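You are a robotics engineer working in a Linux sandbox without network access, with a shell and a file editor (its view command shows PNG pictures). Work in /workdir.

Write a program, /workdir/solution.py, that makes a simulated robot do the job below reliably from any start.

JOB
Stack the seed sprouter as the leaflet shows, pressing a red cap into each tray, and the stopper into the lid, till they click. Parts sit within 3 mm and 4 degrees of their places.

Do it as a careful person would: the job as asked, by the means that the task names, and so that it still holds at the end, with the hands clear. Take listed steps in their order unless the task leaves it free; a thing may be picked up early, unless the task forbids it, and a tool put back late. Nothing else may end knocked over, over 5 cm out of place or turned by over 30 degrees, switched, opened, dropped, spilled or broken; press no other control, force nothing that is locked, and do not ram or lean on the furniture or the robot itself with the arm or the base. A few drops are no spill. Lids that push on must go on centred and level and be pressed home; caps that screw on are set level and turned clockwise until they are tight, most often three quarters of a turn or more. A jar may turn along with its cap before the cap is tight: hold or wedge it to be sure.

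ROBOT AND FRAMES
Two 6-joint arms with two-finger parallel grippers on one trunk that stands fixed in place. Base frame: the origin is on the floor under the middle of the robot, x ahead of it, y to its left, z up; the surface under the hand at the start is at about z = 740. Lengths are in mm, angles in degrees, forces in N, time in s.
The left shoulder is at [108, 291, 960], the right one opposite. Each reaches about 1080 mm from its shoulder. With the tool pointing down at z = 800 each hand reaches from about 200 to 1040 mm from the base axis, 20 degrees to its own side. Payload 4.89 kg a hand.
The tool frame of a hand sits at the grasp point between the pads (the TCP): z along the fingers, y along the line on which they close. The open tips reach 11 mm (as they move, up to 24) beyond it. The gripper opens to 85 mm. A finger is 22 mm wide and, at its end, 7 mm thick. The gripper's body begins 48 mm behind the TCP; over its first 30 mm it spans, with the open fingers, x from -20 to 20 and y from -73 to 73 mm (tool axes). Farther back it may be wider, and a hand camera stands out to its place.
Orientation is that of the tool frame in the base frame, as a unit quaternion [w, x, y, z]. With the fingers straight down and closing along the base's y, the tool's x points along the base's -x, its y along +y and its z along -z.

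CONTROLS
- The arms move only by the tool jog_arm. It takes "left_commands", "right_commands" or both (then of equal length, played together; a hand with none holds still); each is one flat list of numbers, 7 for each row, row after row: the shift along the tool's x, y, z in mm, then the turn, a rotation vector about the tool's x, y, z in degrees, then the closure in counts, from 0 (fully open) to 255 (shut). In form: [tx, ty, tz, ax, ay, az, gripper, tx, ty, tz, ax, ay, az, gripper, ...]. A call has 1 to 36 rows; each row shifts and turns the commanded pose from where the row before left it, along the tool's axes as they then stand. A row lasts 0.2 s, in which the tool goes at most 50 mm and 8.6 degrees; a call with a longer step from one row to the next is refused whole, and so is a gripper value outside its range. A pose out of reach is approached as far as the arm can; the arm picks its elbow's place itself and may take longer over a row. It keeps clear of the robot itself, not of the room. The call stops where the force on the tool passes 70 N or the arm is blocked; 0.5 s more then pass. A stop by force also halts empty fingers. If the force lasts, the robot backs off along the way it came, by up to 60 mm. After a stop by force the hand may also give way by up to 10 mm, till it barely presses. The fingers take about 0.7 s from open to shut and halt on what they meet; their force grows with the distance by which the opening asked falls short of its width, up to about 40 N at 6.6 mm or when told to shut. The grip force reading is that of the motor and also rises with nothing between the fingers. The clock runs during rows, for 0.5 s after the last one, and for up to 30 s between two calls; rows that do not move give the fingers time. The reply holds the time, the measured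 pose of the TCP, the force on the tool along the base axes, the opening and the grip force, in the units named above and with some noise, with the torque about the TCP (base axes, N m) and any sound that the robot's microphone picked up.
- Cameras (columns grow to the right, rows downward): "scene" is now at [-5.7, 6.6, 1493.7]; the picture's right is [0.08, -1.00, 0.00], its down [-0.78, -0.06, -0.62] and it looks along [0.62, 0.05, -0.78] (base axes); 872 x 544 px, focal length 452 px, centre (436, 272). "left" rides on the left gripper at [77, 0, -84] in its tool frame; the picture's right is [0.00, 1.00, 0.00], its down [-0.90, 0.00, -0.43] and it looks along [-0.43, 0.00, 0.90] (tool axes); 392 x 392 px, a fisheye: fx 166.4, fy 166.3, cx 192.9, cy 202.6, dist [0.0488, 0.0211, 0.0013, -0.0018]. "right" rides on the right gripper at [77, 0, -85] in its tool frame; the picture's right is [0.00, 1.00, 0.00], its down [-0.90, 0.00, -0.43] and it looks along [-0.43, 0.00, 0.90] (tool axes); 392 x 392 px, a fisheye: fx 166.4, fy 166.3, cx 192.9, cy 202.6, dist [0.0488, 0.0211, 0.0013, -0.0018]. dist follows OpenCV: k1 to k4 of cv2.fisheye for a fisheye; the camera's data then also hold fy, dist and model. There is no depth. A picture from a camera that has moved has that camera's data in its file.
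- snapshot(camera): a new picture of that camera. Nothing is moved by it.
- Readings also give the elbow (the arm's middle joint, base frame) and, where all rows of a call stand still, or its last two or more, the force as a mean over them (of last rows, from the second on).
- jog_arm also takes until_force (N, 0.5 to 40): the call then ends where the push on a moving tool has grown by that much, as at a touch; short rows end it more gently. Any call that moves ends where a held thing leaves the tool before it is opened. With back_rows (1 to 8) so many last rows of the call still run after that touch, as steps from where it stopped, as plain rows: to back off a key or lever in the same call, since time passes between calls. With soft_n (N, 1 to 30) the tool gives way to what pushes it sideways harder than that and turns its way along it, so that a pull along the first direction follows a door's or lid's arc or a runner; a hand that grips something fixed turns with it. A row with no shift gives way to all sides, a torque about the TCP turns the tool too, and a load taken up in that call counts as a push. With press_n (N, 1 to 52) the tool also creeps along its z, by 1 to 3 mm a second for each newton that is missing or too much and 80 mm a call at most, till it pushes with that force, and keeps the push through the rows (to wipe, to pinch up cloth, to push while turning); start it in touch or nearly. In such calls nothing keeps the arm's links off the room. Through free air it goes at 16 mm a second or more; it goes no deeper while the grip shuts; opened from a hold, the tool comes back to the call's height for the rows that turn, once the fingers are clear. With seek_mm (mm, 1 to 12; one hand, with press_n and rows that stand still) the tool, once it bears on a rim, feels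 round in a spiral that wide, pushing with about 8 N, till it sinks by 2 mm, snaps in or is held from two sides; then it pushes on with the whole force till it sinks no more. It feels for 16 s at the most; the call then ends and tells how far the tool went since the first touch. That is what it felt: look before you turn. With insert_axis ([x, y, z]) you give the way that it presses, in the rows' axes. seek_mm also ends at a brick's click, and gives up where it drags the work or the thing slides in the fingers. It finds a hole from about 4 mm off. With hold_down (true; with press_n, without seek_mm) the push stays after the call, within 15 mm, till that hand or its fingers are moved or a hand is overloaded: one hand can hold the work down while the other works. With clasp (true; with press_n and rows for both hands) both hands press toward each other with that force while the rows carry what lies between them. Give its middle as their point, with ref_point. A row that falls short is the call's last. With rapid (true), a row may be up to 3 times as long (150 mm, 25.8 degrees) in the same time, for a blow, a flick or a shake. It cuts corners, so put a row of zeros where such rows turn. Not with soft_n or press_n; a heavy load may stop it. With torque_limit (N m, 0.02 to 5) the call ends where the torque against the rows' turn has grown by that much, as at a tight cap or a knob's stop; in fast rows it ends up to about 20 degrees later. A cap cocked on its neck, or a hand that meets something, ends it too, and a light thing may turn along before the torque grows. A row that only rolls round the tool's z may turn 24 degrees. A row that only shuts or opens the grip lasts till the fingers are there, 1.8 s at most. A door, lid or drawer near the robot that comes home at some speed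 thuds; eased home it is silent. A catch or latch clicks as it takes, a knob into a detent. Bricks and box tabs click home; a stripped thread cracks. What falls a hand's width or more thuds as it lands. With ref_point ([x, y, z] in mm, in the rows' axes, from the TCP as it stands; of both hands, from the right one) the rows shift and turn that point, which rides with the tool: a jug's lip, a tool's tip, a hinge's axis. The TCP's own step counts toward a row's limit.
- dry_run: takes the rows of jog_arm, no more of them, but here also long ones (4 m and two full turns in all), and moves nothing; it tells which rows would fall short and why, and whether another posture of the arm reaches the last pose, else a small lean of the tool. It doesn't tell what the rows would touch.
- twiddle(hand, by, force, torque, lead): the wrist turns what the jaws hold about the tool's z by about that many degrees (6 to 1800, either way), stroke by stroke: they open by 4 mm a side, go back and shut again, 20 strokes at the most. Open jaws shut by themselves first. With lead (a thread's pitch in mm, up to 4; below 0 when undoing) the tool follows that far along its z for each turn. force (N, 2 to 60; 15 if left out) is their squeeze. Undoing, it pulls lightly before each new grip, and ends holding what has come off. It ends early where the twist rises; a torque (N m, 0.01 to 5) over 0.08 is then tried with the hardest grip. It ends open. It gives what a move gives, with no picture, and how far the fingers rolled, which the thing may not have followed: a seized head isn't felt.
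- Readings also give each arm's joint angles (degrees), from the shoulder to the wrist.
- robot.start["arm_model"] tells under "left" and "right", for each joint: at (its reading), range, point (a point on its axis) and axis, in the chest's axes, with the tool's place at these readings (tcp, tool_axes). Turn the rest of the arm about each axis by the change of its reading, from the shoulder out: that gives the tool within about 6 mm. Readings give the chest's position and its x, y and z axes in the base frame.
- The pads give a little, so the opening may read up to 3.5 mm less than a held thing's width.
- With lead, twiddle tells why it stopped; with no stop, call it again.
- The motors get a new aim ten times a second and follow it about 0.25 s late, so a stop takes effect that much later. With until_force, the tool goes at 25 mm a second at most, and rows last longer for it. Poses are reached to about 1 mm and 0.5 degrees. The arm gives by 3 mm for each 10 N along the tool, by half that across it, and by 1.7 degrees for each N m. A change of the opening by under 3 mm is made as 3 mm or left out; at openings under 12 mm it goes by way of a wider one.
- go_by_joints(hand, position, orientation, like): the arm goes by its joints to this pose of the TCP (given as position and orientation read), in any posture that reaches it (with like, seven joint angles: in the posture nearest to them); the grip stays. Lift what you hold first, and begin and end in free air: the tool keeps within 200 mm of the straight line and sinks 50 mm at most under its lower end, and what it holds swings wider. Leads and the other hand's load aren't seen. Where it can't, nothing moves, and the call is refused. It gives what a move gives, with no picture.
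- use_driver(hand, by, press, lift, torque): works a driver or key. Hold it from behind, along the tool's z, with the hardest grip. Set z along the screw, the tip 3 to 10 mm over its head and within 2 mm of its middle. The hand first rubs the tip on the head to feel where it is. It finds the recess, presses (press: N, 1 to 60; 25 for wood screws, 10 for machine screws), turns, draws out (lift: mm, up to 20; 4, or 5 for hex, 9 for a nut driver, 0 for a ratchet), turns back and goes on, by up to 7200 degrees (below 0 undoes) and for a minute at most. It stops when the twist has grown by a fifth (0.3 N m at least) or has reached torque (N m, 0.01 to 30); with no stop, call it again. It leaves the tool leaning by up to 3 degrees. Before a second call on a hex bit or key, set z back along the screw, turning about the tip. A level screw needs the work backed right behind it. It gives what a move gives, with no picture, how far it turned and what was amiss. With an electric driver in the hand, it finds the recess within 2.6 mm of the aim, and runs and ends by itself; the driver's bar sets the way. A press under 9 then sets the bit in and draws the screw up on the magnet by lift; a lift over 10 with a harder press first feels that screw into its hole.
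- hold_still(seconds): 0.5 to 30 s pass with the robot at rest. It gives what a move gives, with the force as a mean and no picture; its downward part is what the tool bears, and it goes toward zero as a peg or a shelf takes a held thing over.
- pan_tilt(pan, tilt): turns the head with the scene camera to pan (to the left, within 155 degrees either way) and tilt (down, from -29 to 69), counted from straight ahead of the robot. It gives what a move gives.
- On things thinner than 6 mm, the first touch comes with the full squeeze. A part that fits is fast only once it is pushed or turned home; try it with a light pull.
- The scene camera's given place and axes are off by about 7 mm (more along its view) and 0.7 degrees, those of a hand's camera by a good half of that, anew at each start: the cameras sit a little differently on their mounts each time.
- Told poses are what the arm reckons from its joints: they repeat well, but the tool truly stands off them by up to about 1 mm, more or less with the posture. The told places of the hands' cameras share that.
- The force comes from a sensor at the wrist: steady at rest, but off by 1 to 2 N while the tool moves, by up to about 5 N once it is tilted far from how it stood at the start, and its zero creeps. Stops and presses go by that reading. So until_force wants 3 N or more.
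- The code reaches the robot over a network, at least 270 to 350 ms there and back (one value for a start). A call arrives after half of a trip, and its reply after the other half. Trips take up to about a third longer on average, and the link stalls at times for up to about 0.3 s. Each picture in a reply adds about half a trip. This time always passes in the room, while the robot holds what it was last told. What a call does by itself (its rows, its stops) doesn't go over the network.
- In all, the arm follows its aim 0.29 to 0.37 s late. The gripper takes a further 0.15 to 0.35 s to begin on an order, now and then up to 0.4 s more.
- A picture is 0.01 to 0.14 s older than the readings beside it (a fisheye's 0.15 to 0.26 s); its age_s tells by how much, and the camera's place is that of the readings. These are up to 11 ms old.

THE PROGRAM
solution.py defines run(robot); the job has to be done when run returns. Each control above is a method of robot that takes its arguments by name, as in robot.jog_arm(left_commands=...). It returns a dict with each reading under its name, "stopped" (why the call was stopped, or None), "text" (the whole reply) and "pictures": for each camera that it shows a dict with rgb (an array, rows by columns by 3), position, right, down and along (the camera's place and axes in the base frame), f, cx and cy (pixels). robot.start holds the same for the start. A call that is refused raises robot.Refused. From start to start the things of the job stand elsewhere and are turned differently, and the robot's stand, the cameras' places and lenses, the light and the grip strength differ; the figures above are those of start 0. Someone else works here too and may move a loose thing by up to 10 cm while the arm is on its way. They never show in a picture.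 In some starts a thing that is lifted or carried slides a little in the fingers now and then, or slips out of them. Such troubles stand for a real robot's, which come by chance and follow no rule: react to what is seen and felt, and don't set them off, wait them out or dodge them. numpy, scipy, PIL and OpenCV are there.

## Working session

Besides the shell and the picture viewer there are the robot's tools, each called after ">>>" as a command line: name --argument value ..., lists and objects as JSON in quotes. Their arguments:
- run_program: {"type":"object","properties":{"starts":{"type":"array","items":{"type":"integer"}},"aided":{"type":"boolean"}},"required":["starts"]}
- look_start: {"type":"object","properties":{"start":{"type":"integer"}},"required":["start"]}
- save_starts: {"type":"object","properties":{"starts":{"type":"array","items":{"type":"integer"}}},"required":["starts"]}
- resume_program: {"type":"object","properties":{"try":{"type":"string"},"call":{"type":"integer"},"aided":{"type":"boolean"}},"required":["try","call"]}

Start 0 reads:
t: 0.0
left_position: [488.1, 436.3, 1025.6]
left_orientation: [0.0, -0.001, 1.0, 0.001]
left_force: [0.0, 0.0, 0.0]
left_wrist_torque: [0.0, 0.0, 0.0]
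left_gripper_width: 85.2
left_grip_force: 0.0
left_joint angles: [-20.4, -9.3, 0.0, 115.9, 106.6, 90.0, -20.3]
left_elbow: [-2.1, 389.0, 1378.9]
right_position: [560.4, 20.4, 1060.3]
right_orientation: [0.001, 0.0, 1.0, 0.0]
right_force: [0.0, 0.0, 0.0]
right_wrist_torque: [0.0, 0.0, 0.0]
right_gripper_width: 85.2
right_grip_force: 0.0
right_joint angles: [29.8, 22.7, 0.0, 74.6, 97.3, 90.0, 29.8]
right_elbow: [198.9, -332.9, 1351.9]
chest position: [-0.1, -0.1, 959.9]
chest axes: [[1.0, 0.0, 0.0], [0.0, 1.0, 0.0], [0.0, 0.0, 1.0]]
head pan, tilt: [4.8, 51.6]
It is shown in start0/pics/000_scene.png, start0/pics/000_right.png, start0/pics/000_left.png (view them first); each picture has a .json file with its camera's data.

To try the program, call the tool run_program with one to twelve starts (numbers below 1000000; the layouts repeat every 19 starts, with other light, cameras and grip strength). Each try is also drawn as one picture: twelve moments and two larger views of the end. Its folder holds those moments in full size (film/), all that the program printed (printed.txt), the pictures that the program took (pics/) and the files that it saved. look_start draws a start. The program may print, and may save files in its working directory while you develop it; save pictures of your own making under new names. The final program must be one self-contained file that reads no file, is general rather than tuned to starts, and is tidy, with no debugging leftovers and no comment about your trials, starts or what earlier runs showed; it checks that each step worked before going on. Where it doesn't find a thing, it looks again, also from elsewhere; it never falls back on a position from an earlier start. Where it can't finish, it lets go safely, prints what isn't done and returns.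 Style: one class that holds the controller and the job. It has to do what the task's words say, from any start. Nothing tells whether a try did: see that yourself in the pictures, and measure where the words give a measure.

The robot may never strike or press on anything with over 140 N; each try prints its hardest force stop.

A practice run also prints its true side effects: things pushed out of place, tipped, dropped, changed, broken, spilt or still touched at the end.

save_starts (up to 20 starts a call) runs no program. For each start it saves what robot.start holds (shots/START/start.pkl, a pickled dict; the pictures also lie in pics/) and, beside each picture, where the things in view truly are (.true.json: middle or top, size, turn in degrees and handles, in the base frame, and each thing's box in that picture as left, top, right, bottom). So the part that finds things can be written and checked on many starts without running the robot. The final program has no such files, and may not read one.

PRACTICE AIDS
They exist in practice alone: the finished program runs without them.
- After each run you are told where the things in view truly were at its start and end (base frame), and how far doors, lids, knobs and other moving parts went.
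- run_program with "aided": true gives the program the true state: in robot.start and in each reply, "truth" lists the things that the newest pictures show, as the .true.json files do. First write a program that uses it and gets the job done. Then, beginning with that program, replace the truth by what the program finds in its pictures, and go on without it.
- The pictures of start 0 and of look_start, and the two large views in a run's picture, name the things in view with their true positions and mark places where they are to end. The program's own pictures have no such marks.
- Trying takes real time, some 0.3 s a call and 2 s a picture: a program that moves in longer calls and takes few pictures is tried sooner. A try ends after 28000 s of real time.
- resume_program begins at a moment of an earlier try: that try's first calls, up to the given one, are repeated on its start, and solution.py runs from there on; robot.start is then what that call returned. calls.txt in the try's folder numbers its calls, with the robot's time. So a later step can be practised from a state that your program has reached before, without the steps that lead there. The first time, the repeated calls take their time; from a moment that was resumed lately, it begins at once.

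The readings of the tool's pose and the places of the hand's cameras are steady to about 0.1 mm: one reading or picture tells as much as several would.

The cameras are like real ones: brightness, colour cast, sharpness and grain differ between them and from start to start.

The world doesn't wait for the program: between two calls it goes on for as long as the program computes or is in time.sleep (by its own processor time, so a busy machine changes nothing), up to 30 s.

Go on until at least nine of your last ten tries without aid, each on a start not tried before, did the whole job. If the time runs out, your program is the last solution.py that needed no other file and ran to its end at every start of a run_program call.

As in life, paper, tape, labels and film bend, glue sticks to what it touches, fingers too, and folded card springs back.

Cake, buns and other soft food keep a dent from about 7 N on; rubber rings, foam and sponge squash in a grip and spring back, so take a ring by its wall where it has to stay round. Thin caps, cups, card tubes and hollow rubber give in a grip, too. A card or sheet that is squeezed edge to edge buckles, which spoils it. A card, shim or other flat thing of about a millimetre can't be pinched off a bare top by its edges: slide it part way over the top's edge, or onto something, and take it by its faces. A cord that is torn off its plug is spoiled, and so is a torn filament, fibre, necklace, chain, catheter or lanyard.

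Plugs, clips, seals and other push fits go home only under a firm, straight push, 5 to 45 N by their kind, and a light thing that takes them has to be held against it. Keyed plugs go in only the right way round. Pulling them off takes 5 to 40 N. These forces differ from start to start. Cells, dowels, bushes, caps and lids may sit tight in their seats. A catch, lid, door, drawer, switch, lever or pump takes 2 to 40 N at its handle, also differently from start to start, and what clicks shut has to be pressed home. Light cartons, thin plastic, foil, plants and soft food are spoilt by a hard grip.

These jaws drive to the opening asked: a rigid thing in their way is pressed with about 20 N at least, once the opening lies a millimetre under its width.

```bash
cd /workdir; ls -laR . | head -50; cat start0/pics/*.json
```

```text
.:
total 16
drwxr-xr-x  4 agent agent 4096 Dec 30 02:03 .
drwxr-xr-x 22 root  root  4096 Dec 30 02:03 ..
drwxr-xr-x  2 agent agent 4096 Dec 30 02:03 pics
drwxr-xr-x  3 agent agent 4096 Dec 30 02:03 start0

./pics:
total 8
drwxr-xr-x 2 agent agent 4096 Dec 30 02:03 .
drwxr-xr-x 4 agent agent 4096 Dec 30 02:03 ..

./start0:
total 12
drwxr-xr-x 3 agent agent 4096 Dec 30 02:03 .
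drwxr-xr-x 4 agent agent 4096 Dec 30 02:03 ..
drwxr-xr-x 2 agent agent 4096 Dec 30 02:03 pics

./start0/pics:
total 1144
drwxr-xr-x 2 agent agent   4096 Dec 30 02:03 .
drwxr-xr-x 3 agent agent   4096 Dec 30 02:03 ..
-rw-r--r-- 1 agent agent    268 Jan  1  1970 000_left.json
-rw-r--r-- 1 agent agent 236035 Jan  1  1970 000_left.png
-rw-r--r-- 1 agent agent    267 Jan  1  1970 000_right.json
-rw-r--r-- 1 agent agent 228324 Jan  1  1970 000_right.png
-rw-r--r-- 1 agent agent    193 Jan  1  1970 000_scene.json
-rw-r--r-- 1 agent agent 682376 Jan  1  1970 000_scene.png
{"position": [411.5, 436.9, 1109.3], "right": [-0.002, 1.0, 0.0015], "down": [0.9028, 0.0011, 0.4301], "along": [0.4301, 0.0023, -0.9028], "f": 166.4, "cx": 192.9, "cy": 202.6, "fy": 166.3, "dist": [0.0488, 0.0211, 0.0013, -0.0018], "model": "fisheye", "age_s": 0.251}{"position": [484.0, 20.6, 1144.8], "right": [-0.001, 1.0, 0.0006], "down": [0.9027, 0.0007, 0.4305], "along": [0.4305, 0.0009, -0.9027], "f": 166.4, "cx": 192.9, "cy": 202.6, "fy": 166.3, "dist": [0.0488, 0.0211, 0.0013, -0.0018], "model": "fisheye", "age_s": 0.223}{"position": [-5.7, 6.6, 1493.7], "right": [0.0829, -0.9966, 0.0], "down": [-0.7805, -0.0649, -0.6217], "along": [0.6196, 0.0515, -0.7832], "f": 452.1, "cx": 436.0, "cy": 272.0, "age_s": 0.044}
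```

View /workdir/start0/pics/000_scene.png

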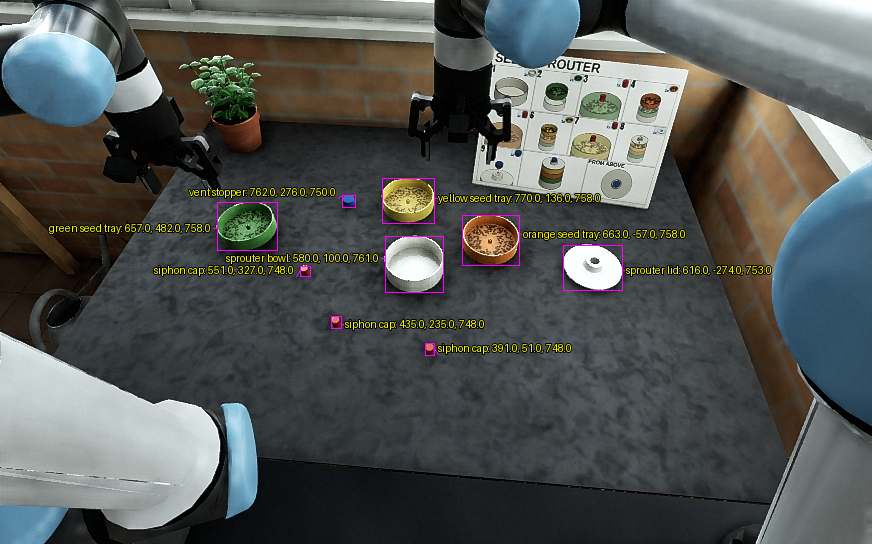

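View /workdir/start0/pics/000_right.png

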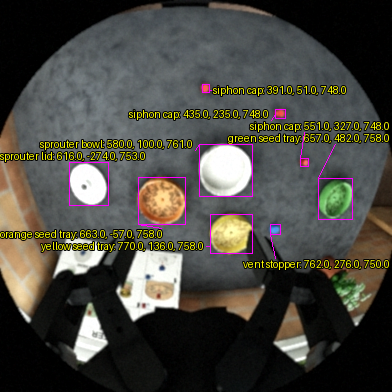

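View /workdir/start0/pics/000_left.png

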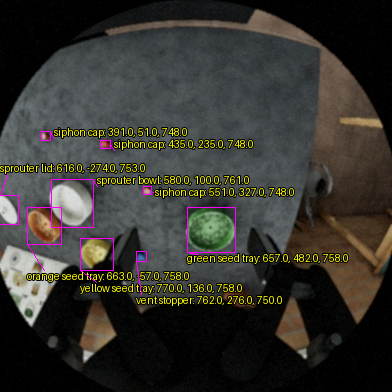

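>>> save_starts --starts '[0,1,2,3,4,5,6,7,8,9,10,11,12,13,14,15,16,17,18]'

```text
shots/0: start.pkl, pics/000_scene.true.json, pics/000_right.true.json, pics/000_left.true.json
shots/1: start.pkl, pics/000_scene.true.json, pics/000_right.true.json, pics/000_left.true.json
shots/2: start.pkl, pics/000_scene.true.json, pics/000_right.true.json, pics/000_left.true.json
shots/3: start.pkl, pics/000_scene.true.json, pics/000_right.true.json, pics/000_left.true.json
shots/4: start.pkl, pics/000_scene.true.json, pics/000_right.true.json, pics/000_left.true.json
shots/5: start.pkl, pics/000_scene.true.json, pics/000_right.true.json, pics/000_left.true.json
shots/6: start.pkl, pics/000_scene.true.json, pics/000_right.true.json, pics/000_left.true.json
shots/7: start.pkl, pics/000_scene.true.json, pics/000_right.true.json, pics/000_left.true.json
shots/8: start.pkl, pics/000_scene.true.json, pics/000_right.true.json, pics/000_left.true.json
shots/9: start.pkl, pics/000_scene.true.json, pics/000_right.true.json, pics/000_left.true.json
shots/10: start.pkl, pics/000_scene.true.json, pics/000_right.true.json, pics/000_left.true.json
shots/11: start.pkl, pics/000_scene.true.json, pics/000_right.true.json, pics/000_left.true.json
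shots/12: start.pkl, pics/000_scene.true.json, pics/000_right.true.json, pics/000_left.true.json
shots/13: start.pkl, pics/000_scene.true.json, pics/000_right.true.json, pics/000_left.true.json
shots/14: start.pkl, pics/000_scene.true.json, pics/000_right.true.json, pics/000_left.true.json
shots/15: start.pkl, pics/000_scene.true.json, pics/000_right.true.json, pics/000_left.true.json
shots/16: start.pkl, pics/000_scene.true.json, pics/000_right.true.json, pics/000_left.true.json
shots/17: start.pkl, pics/000_scene.true.json, pics/000_right.true.json, pics/000_left.true.json
shots/18: start.pkl, pics/000_scene.true.json, pics/000_right.true.json, pics/000_left.true.json
```

```bash
cd /workdir; python3 -c "
from PIL import Image
im=Image.open('start0/pics/000_scene.png').crop((460,40,700,220)).resize((1440,1080),Image.LANCZOS); im.save('/tmp/a.png')"; nproc; free -g; python3 -c "import cv2,scipy,numpy,sys;print(cv2.__version__,scipy.__version__,numpy.__version__,sys.version)"; pip list 2>/dev/null
```

```text
2
               total        used        free      shared  buff/cache   available
Mem:               3           0           3           0           0           3
Swap:              0           0           0
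4.12.0 1.16.1 2.3.5 3.13.15 (main, Aug  5 2026, 12:25:43) [GCC 15.3.0]
```

View /tmp/a.png

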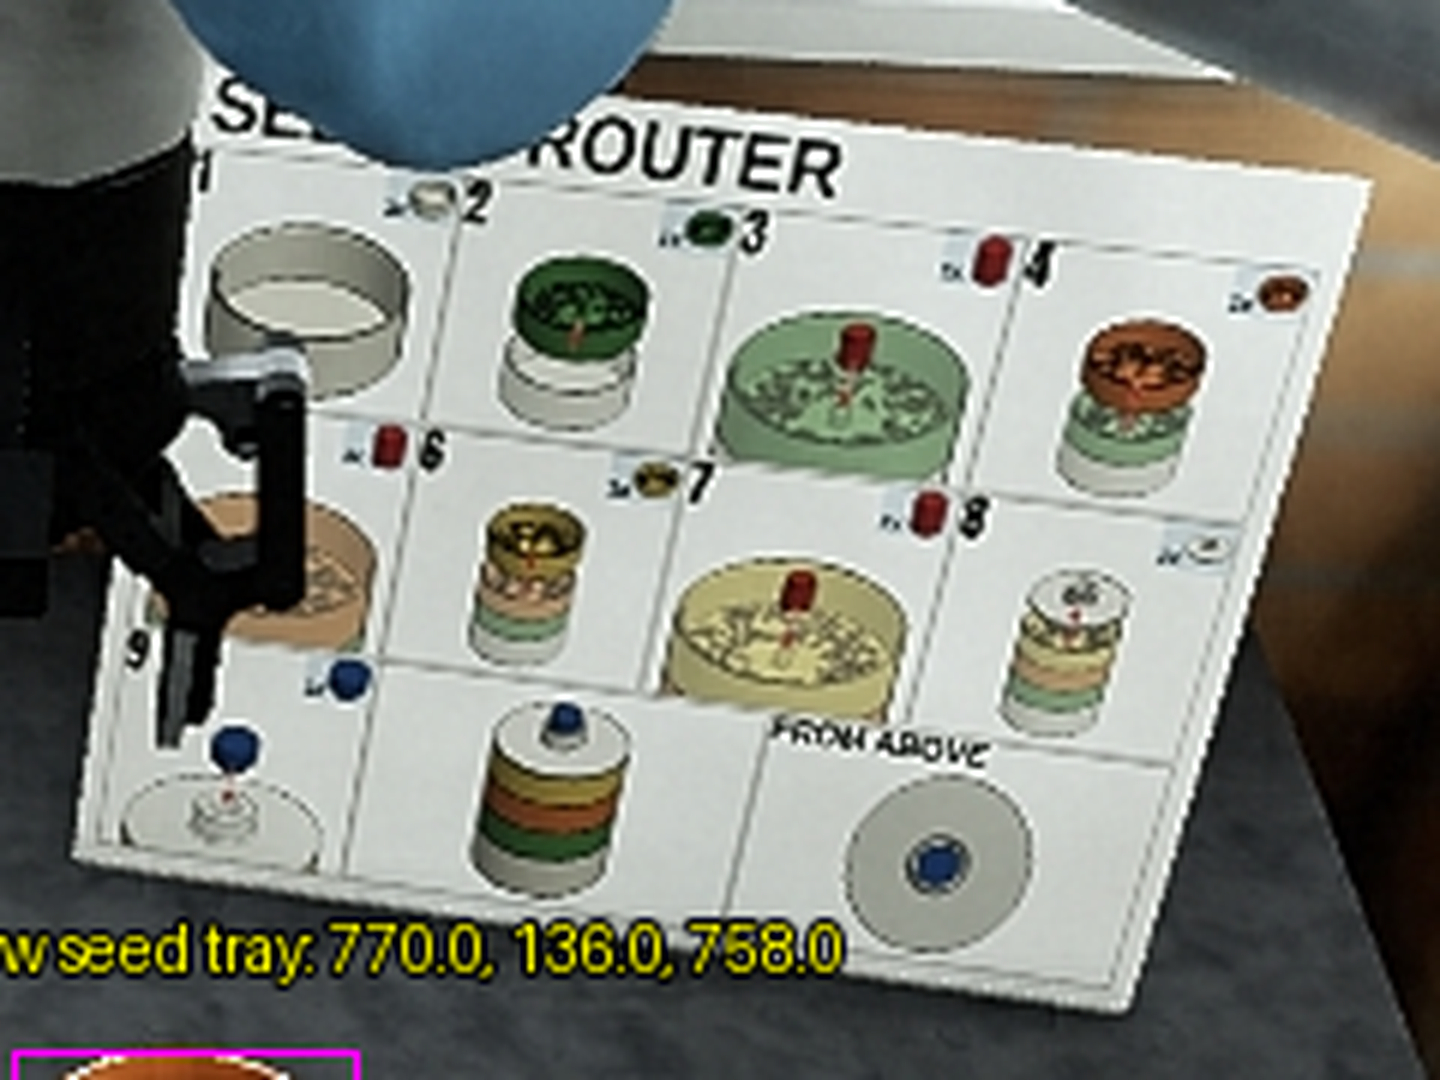

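```bash
cd /workdir; ls -R shots/0; cat shots/0/pics/000_scene.true.json; echo; python3 -c "
import pickle
d=pickle.load(open('shots/0/start.pkl','rb'))
for k,v in d.items():
    if k=='pictures':
        for c,p in v.items(): print(c,{a:(b if a!='rgb' else b.shape) for a,b in p.items()})
    else: print(k,':',v)
"
python3 -c "
from PIL import Image
for j in range(5):
    M=Image.new('RGB',(872*2,544*2))
    for i in range(4):
        s=j*4+i
        if s>18: continue
        M.paste(Image.open(f'shots/{s}/pics/000_scene.png'),((i%2)*872,(i//2)*544))
    M.save(f'/tmp/m{j}.png')
"
```

```text
shots/0:
pics
start.pkl

shots/0/pics:
000_left.json
000_left.png
000_left.true.json
000_right.json
000_right.png
000_right.true.json
000_scene.json
000_scene.png
000_scene.true.json
{"time_s": 0.0, "things": [{"name": "green seed tray", "centre": [657.0, 482.0, 758.0], "size": [122.0, 122.0, 36.0], "yaw": 65.0, "tilt": 0, "foot_top_z": [740.0, 776.0], "box": [217, 202, 277, 250]}, {"name": "orange seed tray", "centre": [663.0, -57.0, 758.0], "size": [122.0, 122.0, 36.0], "yaw": -24.0, "tilt": 0, "foot_top_z": [740.0, 776.0], "box": [462, 215, 519, 265]}, {"name": "yellow seed tray", "centre": [770.0, 136.0, 758.0], "size": [122.0, 122.0, 36.0], "yaw": 104.0, "tilt": 0, "foot_top_z": [740.0, 776.0], "box": [382, 178, 434, 223]}, {"name": "sprouter lid", "centre": [616.0, -274.0, 753.0], "size": [120.0, 120.0, 27.0], "yaw": -153.0, "tilt": 0, "foot_top_z": [740.0, 767.0], "box": [563, 245, 622, 290]}, {"name": "siphon cap", "centre": [551.0, 327.0, 748.0], "size": [16.0, 15.0, 17.0], "yaw": -44.0, "tilt": 0, "foot_top_z": [740.0, 757.0], "box": [300, 266, 310, 276]}, {"name": "siphon cap", "centre": [435.0, 235.0, 748.0], "size": [16.0, 15.0, 17.0], "yaw": 62.0, "tilt": 0, "foot_top_z":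 [740.0, 757.0], "box": [331, 316, 341, 328]}, {"name": "siphon cap", "centre": [391.0, 51.0, 748.0], "size": [16.0, 15.0, 17.0], "yaw": 78.0, "tilt": 0, "foot_top_z": [740.0, 757.0], "box": [425, 343, 434, 355]}, {"name": "vent stopper", "centre": [762.0, 276.0, 750.0], "size": [28.0, 28.0, 21.0], "yaw": 114.0, "tilt": 0, "foot_top_z": [740.0, 761.0], "box": [342, 195, 355, 207]}, {"name": "sprouter bowl", "centre": [580.0, 100.0, 761.0], "size": [122.0, 122.0, 42.0], "yaw": -90.0, "tilt": 0, "foot_top_z": [740.0, 782.0], "box": [385, 236, 443, 292]}]}
stopped : None
text : t: 0.0
left_position: [488.1, 436.3, 1025.6]
left_orientation: [0.0, -0.001, 1.0, 0.001]
left_force: [0.0, 0.0, 0.0]
left_wrist_torque: [0.0, 0.0, 0.0]
left_gripper_width: 85.2
left_grip_force: 0.0
left_joint angles: [-20.4, -9.3, 0.0, 115.9, 106.6, 90.0, -20.3]
left_elbow: [-2.1, 389.0, 1378.9]
right_position: [560.4, 20.4, 1060.3]
right_orientation: [0.001, 0.0, 1.0, 0.0]
right_force: [0.0, 0.0, 0.0]
right_wrist_torque: [0.0, 0.0, 0.0]
right_gripper_width: 85.2
right_grip_force: 0.0
right_joint angles: [29.8, 22.7, 0.0, 74.6, 97.3, 90.0, 29.8]
right_elbow: [198.9, -332.9, 1351.9]
chest position: [-0.1, -0.1, 959.9]
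chest axes: [[1.0, 0.0, 0.0], [0.0, 1.0, 0.0], [0.0, 0.0, 1.0]]
head pan, tilt: [4.8, 51.6]
t : 0.0
left_position : [488.1, 436.3, 1025.6]
left_orientation : [0.0, -0.001, 1.0, 0.001]
left_force : [0.0, 0.0, 0.0]
left_wrist_torque : [0.0, 0.0, 0.0]
left_gripper_width : 85.2
left_grip_force : 0.0
left_joint angles : [-20.4, -9.3, 0.0, 115.9, 106.6, 90.0, -20.3]
left_elbow : [-2.1, 389.0, 1378.9]
right_position : [560.4, 20.4, 1060.3]
right_orientation : [0.001, 0.0, 1.0, 0.0]
right_force : [0.0, 0.0, 0.0]
right_wrist_torque : [0.0, 0.0, 0.0]
right_gripper_width : 85.2
right_grip_force : 0.0
right_joint angles : [29.8, 22.7, 0.0, 74.6, 97.3, 90.0, 29.8]
right_elbow : [198.9, -332.9, 1351.9]
chest position : [-0.1, -0.1, 959.9]
chest axes : [[1.0, 0.0, 0.0], [0.0, 1.0, 0.0], [0.0, 0.0, 1.0]]
head pan, tilt : [4.8, 51.6]
scene {'position': array([  -5.7,    6.6, 1493.7]), 'right': array([ 0.0829, -0.9966,  0.    ]), 'down': array([-0.7805, -0.0649, -0.6217]), 'along': array([ 0.6196,  0.0515, -0.7832]), 'f': 452.1, 'cx': 436.0, 'cy': 272.0, 'age_s': 0.044, 'rgb': (544, 872, 3)}
right {'position': array([ 484. ,   20.6, 1144.8]), 'right': array([-1.e-03,  1.e+00,  6.e-04]), 'down': array([9.027e-01, 7.000e-04, 4.305e-01]), 'along': array([ 4.305e-01,  9.000e-04, -9.027e-01]), 'f': 166.4, 'cx': 192.9, 'cy': 202.6, 'fy': 166.3, 'dist': array([ 0.0488,  0.0211,  0.0013, -0.0018]), 'model': 'fisheye', 'age_s': 0.223, 'rgb': (392, 392, 3)}
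left {'position': array([ 411.5,  436.9, 1109.3]), 'right': array([-0.002 ,  1.    ,  0.0015]), 'down': array([0.9028, 0.0011, 0.4301]), 'along': array([ 0.4301,  0.0023, -0.9028]), 'f': 166.4, 'cx': 192.9, 'cy': 202.6, 'fy': 166.3, 'dist': array([ 0.0488,  0.0211,  0.0013, -0.0018]), 'model': 'fisheye', 'age_s': 0.251, 'rgb': (392, 392, 3)}
arm_model : {'left': {'at': [-20.4, -9.34, 0.0, 115.91, 106.64, 90.04, -20.33], 'range': [[-170.0, 170.0], [-95.0, 112.0], [0.0, 0.0], [2.0, 164.0], [-66.0, 273.0], [-170.0, 170.0], [-175.0, 175.0]], 'point': [[60.0, 420.0, 0.0], [108.1, 290.7, 0.0], [108.1, 290.7, 0.0], [-2.2, 389.4, 419.4], [350.0, 520.4, 307.5], [394.2, 401.3, 307.5], [488.0, 436.3, 207.6]], 'axis': [[0.0, 0.0, -1.0], [-0.3485, 0.9373, 0.0], [0.0, 0.0, 0.0], [-0.3485, 0.9373, 0.0], [0.3485, -0.9373, 0.0], [0.9373, 0.3485, 0.0011], [-0.0008, -0.0011, 1.0]], 'slides': [False, False, False, False, False, False, False], 'tcp': [488.1, 436.4, 65.6], 'tool_axes': [[-1.0, -0.0011, -0.0008], [-0.0011, 1.0, 0.0011], [0.0008, 0.0011, -1.0]]}, 'right': {'at': [29.77, 22.69, 0.0, 74.6, 97.35, 90.02, 29.75], 'range': [[-170.0, 170.0], [-95.0, 112.0], [0.0, 0.0], [2.0, 164.0], [-66.0, 273.0], [-170.0, 170.0], [-175.0, 175.0]], 'point': [[60.0, -420.0, 0.0], [-8.5, -300.2, 0.0], [-8.5, -300.2, 0.0], [198.8, -332.5, 392.1], [536.4, -139.5, 342.4], [473.3, -29.2, 342.4], [560.2, 20.4, 242.5]], 'axis': [[0.0, 0.0, 1.0], [-0.4965, 0.8681, 0.0], [0.0, 0.0, 0.0], [-0.4965, 0.8681, 0.0], [0.4965, -0.8681, 0.0], [-0.8681, -0.4965, -0.001], [0.001, 0.0003, -1.0]], 'slides': [False, False, False, False, False, False, False], 'tcp': [560.4, 20.5, 100.4], 'tool_axes': [[-1.0, -0.0002, -0.001], [-0.0002, 1.0, 0.0003], [0.001, 0.0003, -1.0]]}}
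```

View /tmp/m0.png

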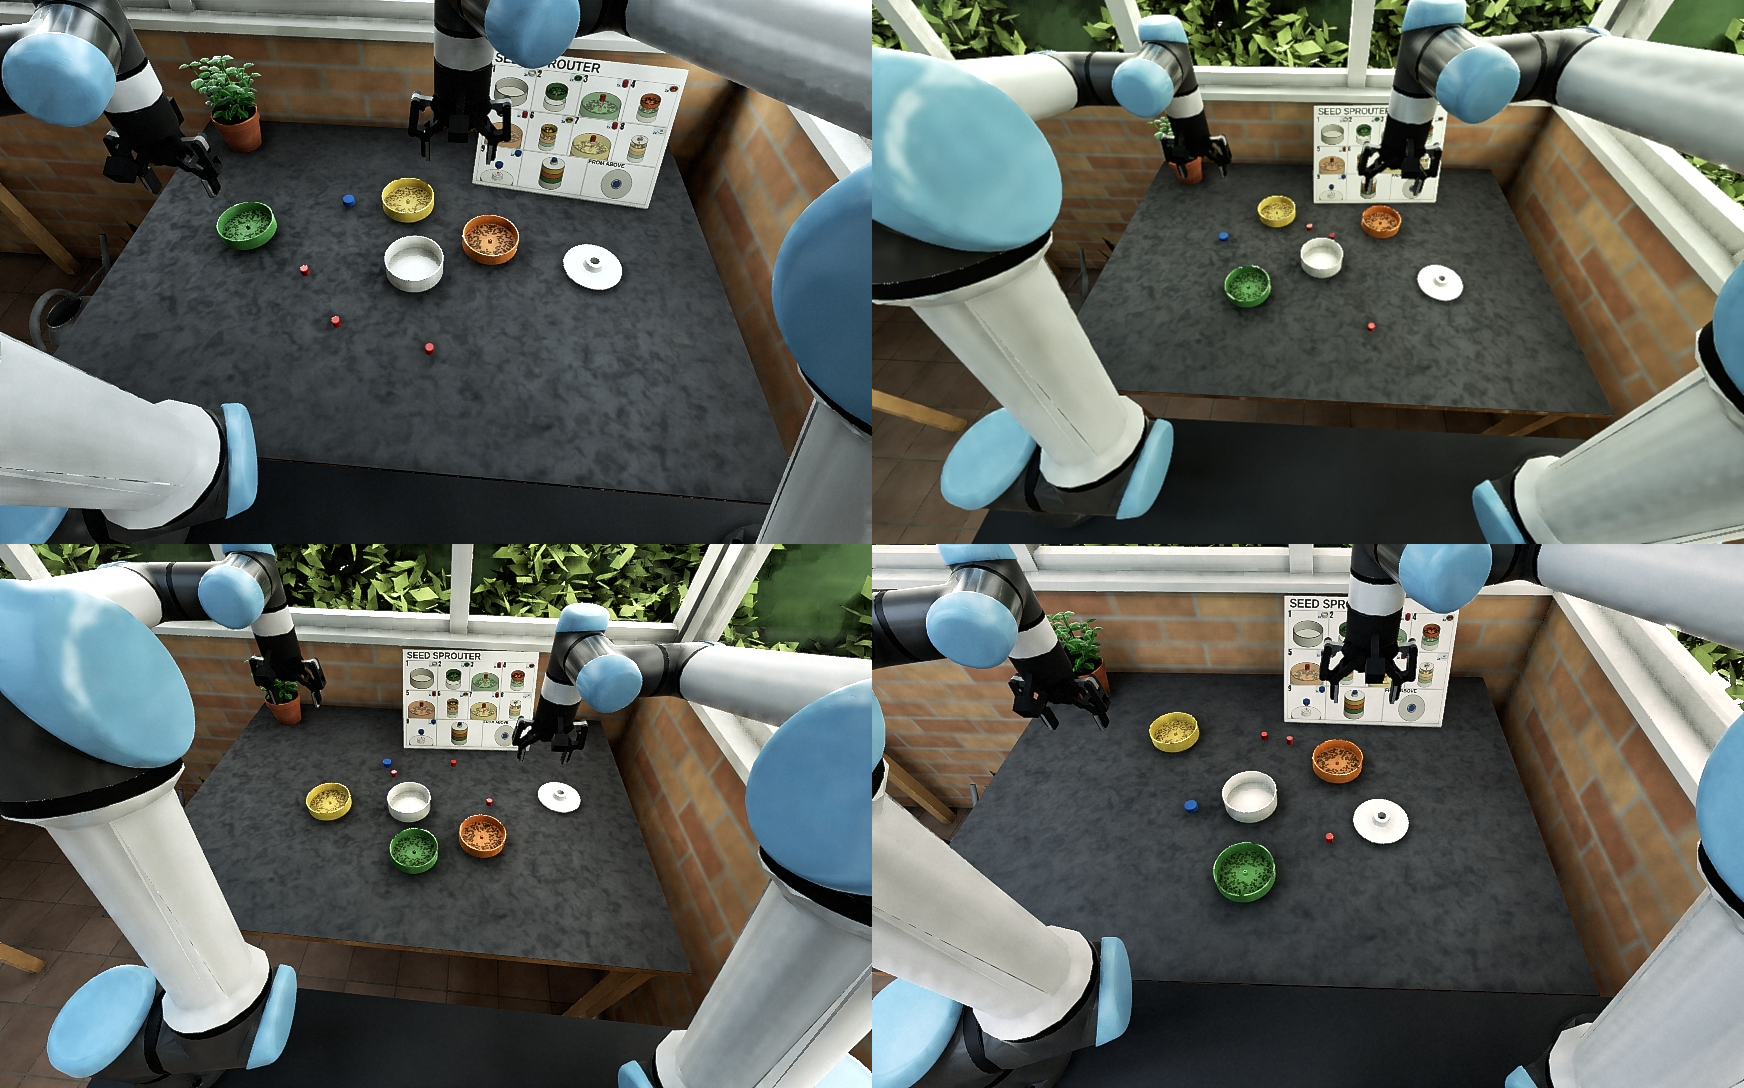

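View /tmp/m1.png

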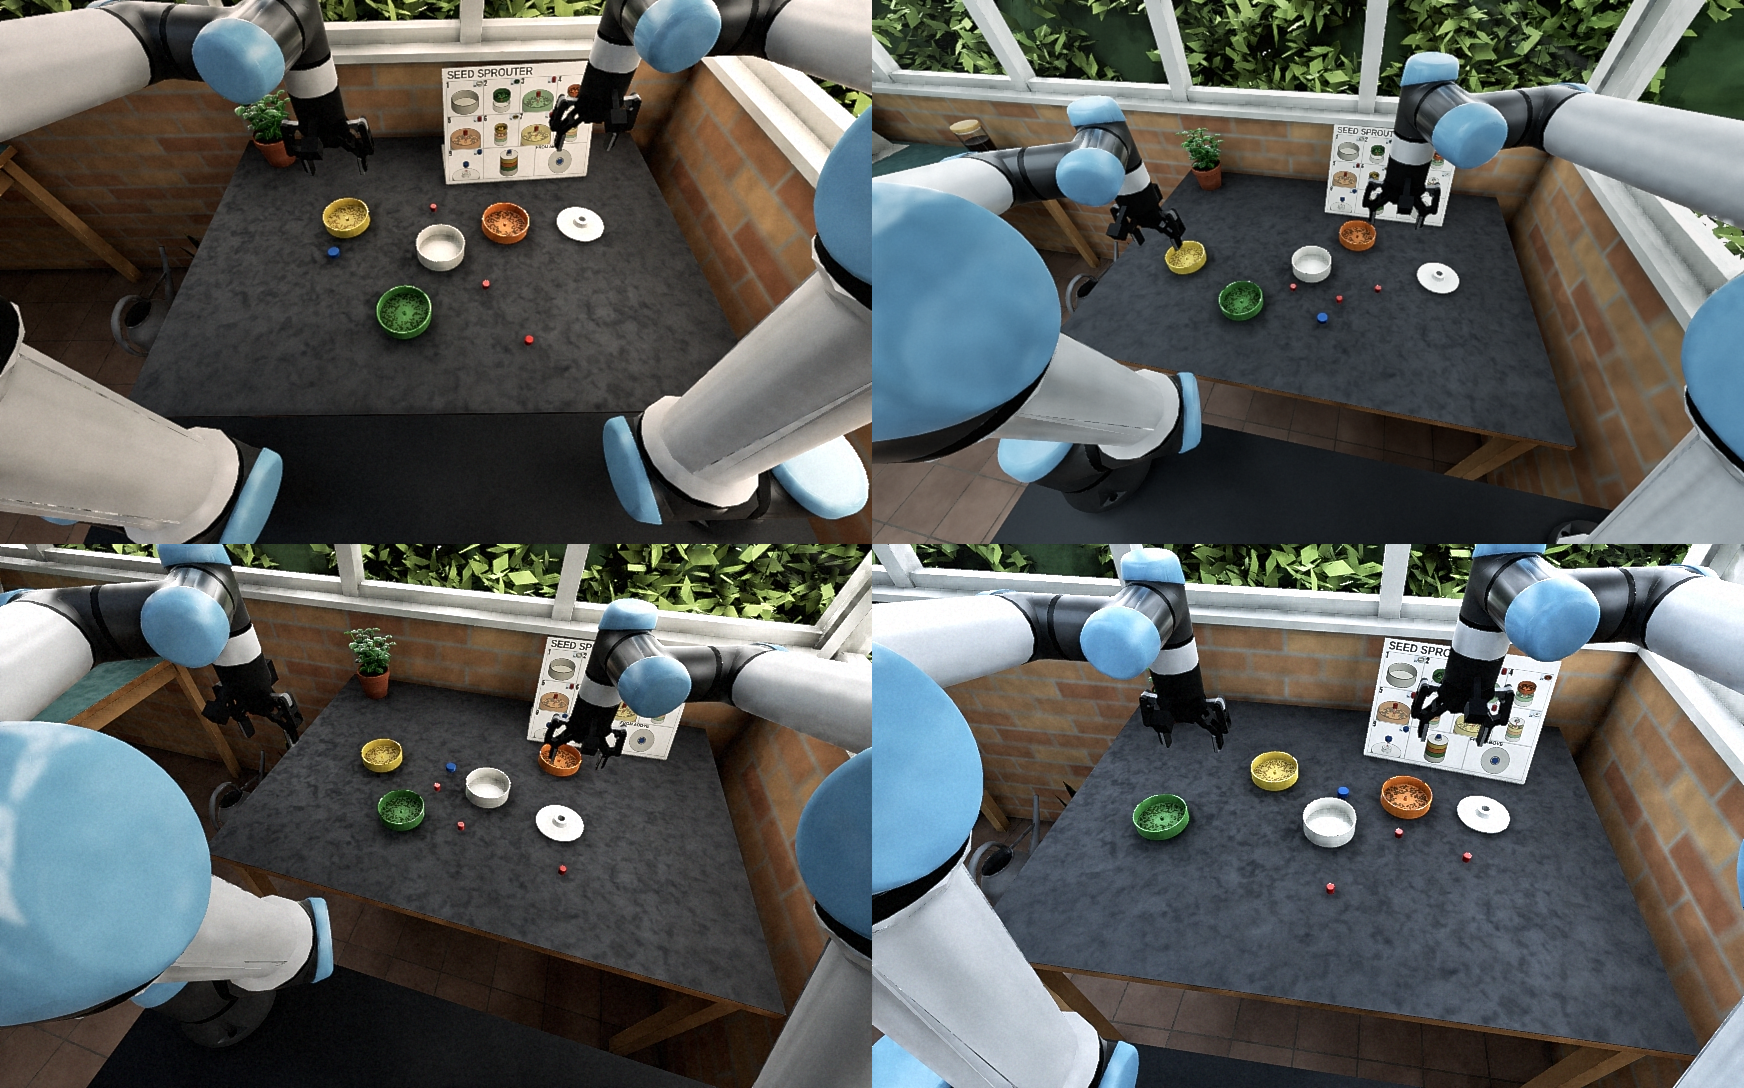

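```bash
cd /workdir; python3 -c "
import json,pickle
for s in range(19):
    T={}
    d=pickle.load(open(f'shots/{s}/start.pkl','rb'))
    th=json.load(open(f'shots/{s}/pics/000_scene.true.json'))['things']
    print(s, 'L',d['left_position'],'R',d['right_position'],d['head pan, tilt'],'f',d['pictures']['scene']['f'],d['pictures']['left']['f'],d['pictures']['right']['f'])
    print('   ',' '.join(t['name'].split()[0 if 'tray' in t['name'] else 1][:4]+str([int(x) for x in t['centre'][:2]]).replace(' ','') for t in th), set((tuple(t['size']),tuple(t['foot_top_z'])) for t in th if 'bowl' in t['name'] or 'cap' in t['name']))
"
python3 -c "
from PIL import Image
M=Image.new('RGB',(4*436,3*272))
for i,s in enumerate(range(8,19)):
    M.paste(Image.open(f'shots/{s}/pics/000_scene.png').resize((436,272),Image.LANCZOS),((i%4)*436,(i//4)*272))
M.save('/tmp/m2.png')
"
```

```text
0 L [488.1, 436.3, 1025.6] R [560.4, 20.4, 1060.3] [4.8, 51.6] f 452.1 166.4 166.4
    gree[657,482] oran[663,-57] yell[770,136] lid[616,-274] cap[551,327] cap[435,235] cap[391,51] stop[762,276] bowl[580,100] {((122.0, 122.0, 42.0), (740.0, 782.0)), ((16.0, 15.0, 17.0), (740.0, 757.0))}
1 L [654.4, 287.6, 1024.1] R [544.2, -135.0, 1076.5] [2.9, 51.1] f 328.8 166.4 166.4
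    gree[519,199] oran[792,-186] yell[827,153] lid[565,-332] cap[728,-30] cap[413,-130] cap[767,42] stop[708,307] bowl[630,0] {((122.0, 122.0, 42.0), (740.0, 782.0)), ((16.0, 15.0, 17.0), (740.0, 757.0))}
2 L [678.7, 387.3, 1066.6] R [630.5, -165.1, 990.5] [6.1, 49.2] f 355.8 166.4 166.4
    gree[515,114] oran[579,-57] yell[660,376] lid[756,-281] cap[714,-77] cap[806,217] cap[874,36] stop[848,245] bowl[680,150] {((122.0, 122.0, 42.0), (740.0, 782.0)), ((16.0, 15.0, 17.0), (740.0, 757.0))}
3 L [555.8, 433.5, 990.8] R [554.7, -76.0, 1060.3] [1.6, 53.9] f 410.6 166.4 166.4
    gree[388,138] oran[698,-49] yell[791,372] lid[530,-143] cap[780,73] cap[795,140] cap[480,-30] stop[553,282] bowl[580,150] {((122.0, 122.0, 42.0), (740.0, 782.0)), ((16.0, 15.0, 17.0), (740.0, 757.0))}
4 L [528.7, 185.5, 1056.8] R [596.3, -276.4, 1048.2] [-0.3, 55.0] f 368.2 166.4 166.4Traceback (most recent call last):
  File "<string>", line 8, in <module>
    print('   ',' '.join(t['name'].split()[0 if 'tray' in t['name'] else 1][:4]+str([int(x) for x in t['centre'][:2]]).replace(' ','') for t in th), set((tuple(t['size']),tuple(t['foot_top_z'])) for t in th if 'bowl' in t['name'] or 'cap' in t['name']))
                ~~~~~~~~^^^^^^^^^^^^^^^^^^^^^^^^^^^^^^^^^^^^^^^^^^^^^^^^^^^^^^^^^^^^^^^^^^^^^^^^^^^^^^^^^^^^^^^^^^^^^^^^^^^^^^^^^^^^^^^^^^^^^^^^^^^
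  File "<string>", line 8, in <genexpr>
    print('   ',' '.join(t['name'].split()[0 if 'tray' in t['name'] else 1][:4]+str([int(x) for x in t['centre'][:2]]).replace(' ','') for t in th), set((tuple(t['size']),tuple(t['foot_top_z'])) for t in th if 'bowl' in t['name'] or 'cap' in t['name']))
                         ~~~~~~~~~~~~~~~~~^^^^^^^^^^^^^^^^^^^^^^^^^^^^^^^^^
IndexError: list index out of range
```

View /tmp/m2.png

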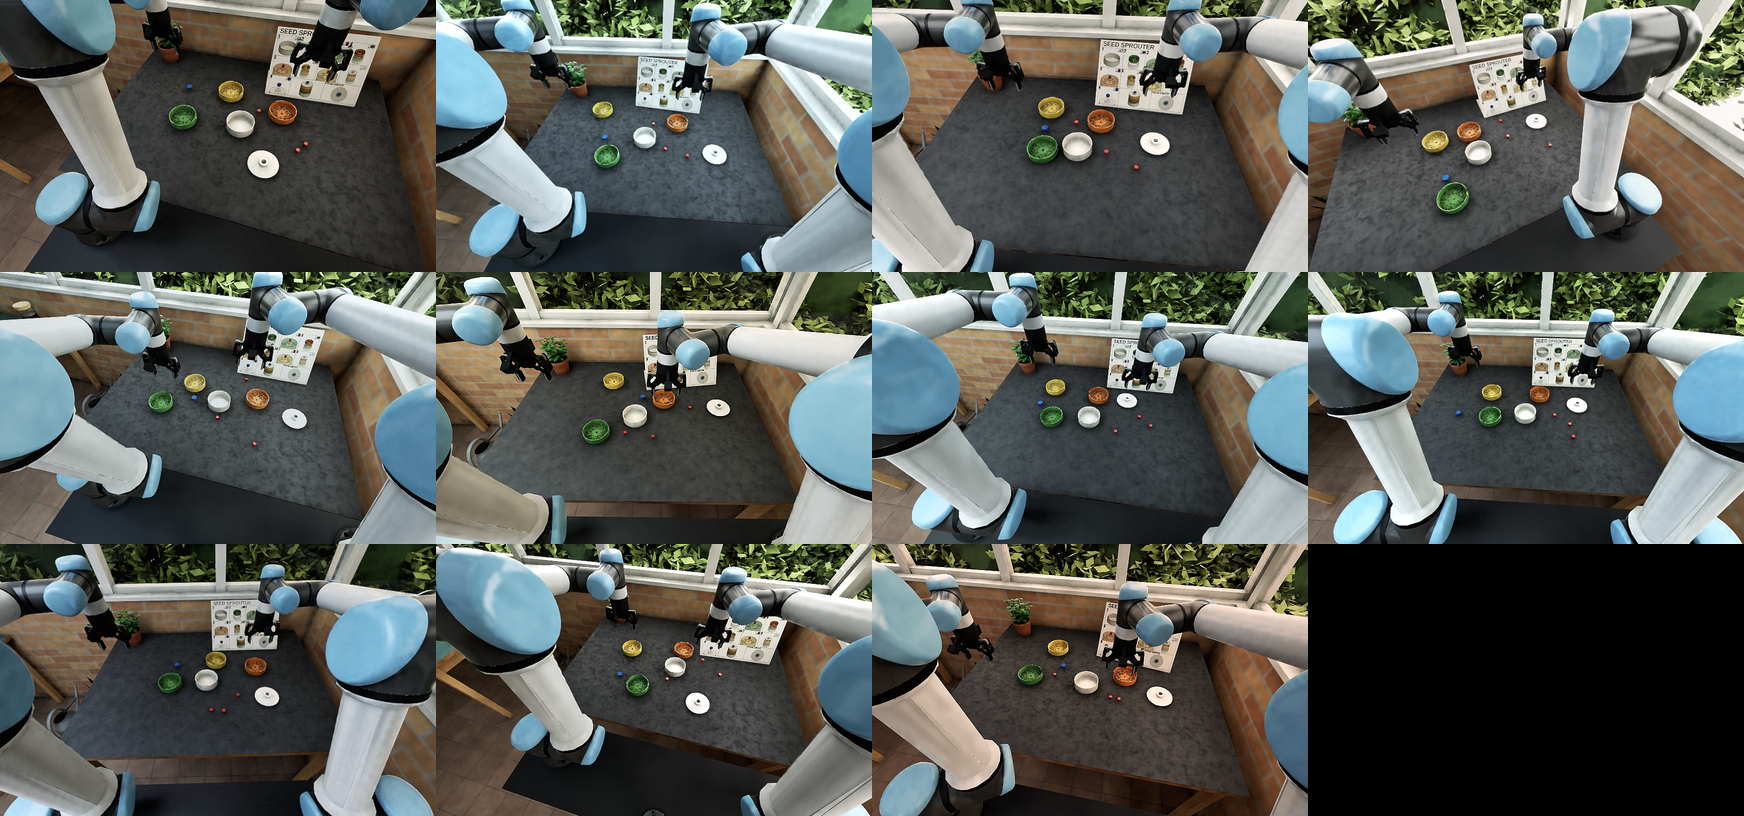

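```bash
cd /workdir; python3 -c "
import json,pickle
names=set()
for s in range(19):
    d=pickle.load(open(f'shots/{s}/start.pkl','rb'))
    th=json.load(open(f'shots/{s}/pics/000_scene.true.json'))['things']
    for c in ('left','right'):
        for t in json.load(open(f'shots/{s}/pics/000_{c}.true.json'))['things']:
            if not any(u['centre']==t['centre'] for u in th if 'centre' in u) : th.append(t)
    for t in th: names.add((t['name'],tuple(t.get('size',())),tuple(t.get('foot_top_z',()))))
    print(s,' '.join(t['name'].replace('sprouter ','').replace('siphon ','').replace('vent ','')[:4]+str([int(x) for x in t['centre'][:2]]).replace(' ','') for t in th))
for n in sorted(names): print(n)
"
python3 -c "
from PIL import Image
B={0:(470,50,690,210),2:(400,100,550,210),4:(440,60,600,190),10:(440,70,640,230),15:(445,125,585,235),16:(420,105,565,220)}
M=Image.new('RGB',(1800,900))
for i,(s,b) in enumerate(B.items()):
    M.paste(Image.open(f'shots/{s}/pics/000_scene.png').crop(b).resize((600,450),Image.LANCZOS),((i%3)*600,(i//3)*450))
M.save('/tmp/m2.png')
"
```

```text
0 gree[657,482] oran[663,-57] yell[770,136] lid[616,-274] cap[551,327] cap[435,235] cap[391,51] stop[762,276] bowl[580,100]
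1 gree[519,199] oran[792,-186] yell[827,153] lid[565,-332] cap[728,-30] cap[413,-130] cap[767,42] stop[708,307] bowl[630,0]
2 gree[515,114] oran[579,-57] yell[660,376] lid[756,-281] cap[714,-77] cap[806,217] cap[874,36] stop[848,245] bowl[680,150]
3 gree[388,138] oran[698,-49] yell[791,372] lid[530,-143] cap[780,73] cap[795,140] cap[480,-30] stop[553,282] bowl[580,150]
4 gree[397,83] oran[661,-173] yell[690,253] lid[665,-375] cap[328,-187] cap[733,18] cap[473,-106] stop[574,272] bowl[580,0] leaf[946,-225]
5 gree[505,320] oran[840,23] yell[639,552] lid[705,-235] cap[587,189] cap[567,48] cap[625,-59] stop[491,84] bowl[680,150]
6 gree[585,302] oran[911,-82] yell[776,434] lid[670,-104] cap[704,239] cap[524,-122] cap[585,140] stop[789,222] bowl[730,100]
7 gree[643,438] oran[790,-127] yell[840,208] lid[770,-311] cap[630,-257] cap[679,-111] cap[508,30] stop[790,27] bowl[680,50]
8 gree[550,356] oran[698,-69] yell[771,190] lid[419,-28] cap[555,-181] cap[516,-151] cap[687,34] stop[753,402] bowl[580,100] pot [970,597]
9 gree[447,279] oran[706,-82] yell[793,393] lid[503,-273] cap[517,-17] cap[696,60] cap[481,-130] stop[573,323] bowl[580,100]
10 gree[556,240] oran[736,11] yell[808,253] lid[634,-222] cap[727,123] cap[569,-19] cap[503,-137] stop[676,257] leaf[942,-171] bowl[580,100]
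11 gree[397,106] oran[740,-40] yell[742,135] lid[676,-418] cap[480,-400] cap[761,-227] cap[629,-223] stop[506,121] leaf[929,-360] bowl[580,-50]
12 gree[498,449] oran[649,-47] yell[680,321] lid[577,-248] cap[796,33] cap[381,-66] cap[481,135] stop[573,290] bowl[580,150]
13 gree[531,274] oran[754,-48] yell[905,248] lid[705,-338] cap[512,8] cap[700,-185] cap[531,140] stop[775,68] bowl[630,100] leaf[968,-146]
14 gree[556,306] oran[757,66] yell[796,351] lid[750,-110] cap[570,-234] cap[626,-177] cap[510,-49] stop[651,405] bowl[580,100] leaf[954,-192]
15 gree[596,245] oran[797,-31] yell[797,274] lid[727,-258] cap[494,-207] cap[635,-118] cap[575,-198] stop[616,436] bowl[630,50] leaf[999,-190]
16 gree[667,247] oran[780,-234] yell[841,-4] lid[568,-261] cap[490,24] cap[578,-114] cap[484,-36] stop[814,228] bowl[680,50] leaf[1053,-193]
17 gree[451,226] oran[786,21] yell[721,349] lid[428,-104] cap[737,-106] cap[644,-213] cap[537,79] stop[502,352] bowl[630,50] leaf[892,-293]
18 gree[682,446] oran[765,-39] yell[932,371] lid[668,-211] cap[713,326] cap[615,20] cap[610,-21] stop[786,300] bowl[680,150]
('green seed tray', (122.0, 122.0, 36.0), (740.0, 776.0))
('leaflet', (420.0, 193.0, 265.0), (740.0, 1005.0))
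('orange seed tray', (122.0, 122.0, 36.0), (740.0, 776.0))
('pot of basil', (160.0, 160.0, 250.0), (740.0, 990.0))
('siphon cap', (16.0, 15.0, 17.0), (740.0, 757.0))
('sprouter bowl', (122.0, 122.0, 42.0), (740.0, 782.0))
('sprouter lid', (120.0, 120.0, 27.0), (740.0, 767.0))
('vent stopper', (28.0, 28.0, 21.0), (740.0, 761.0))
('yellow seed tray', (122.0, 122.0, 36.0), (740.0, 776.0))
```

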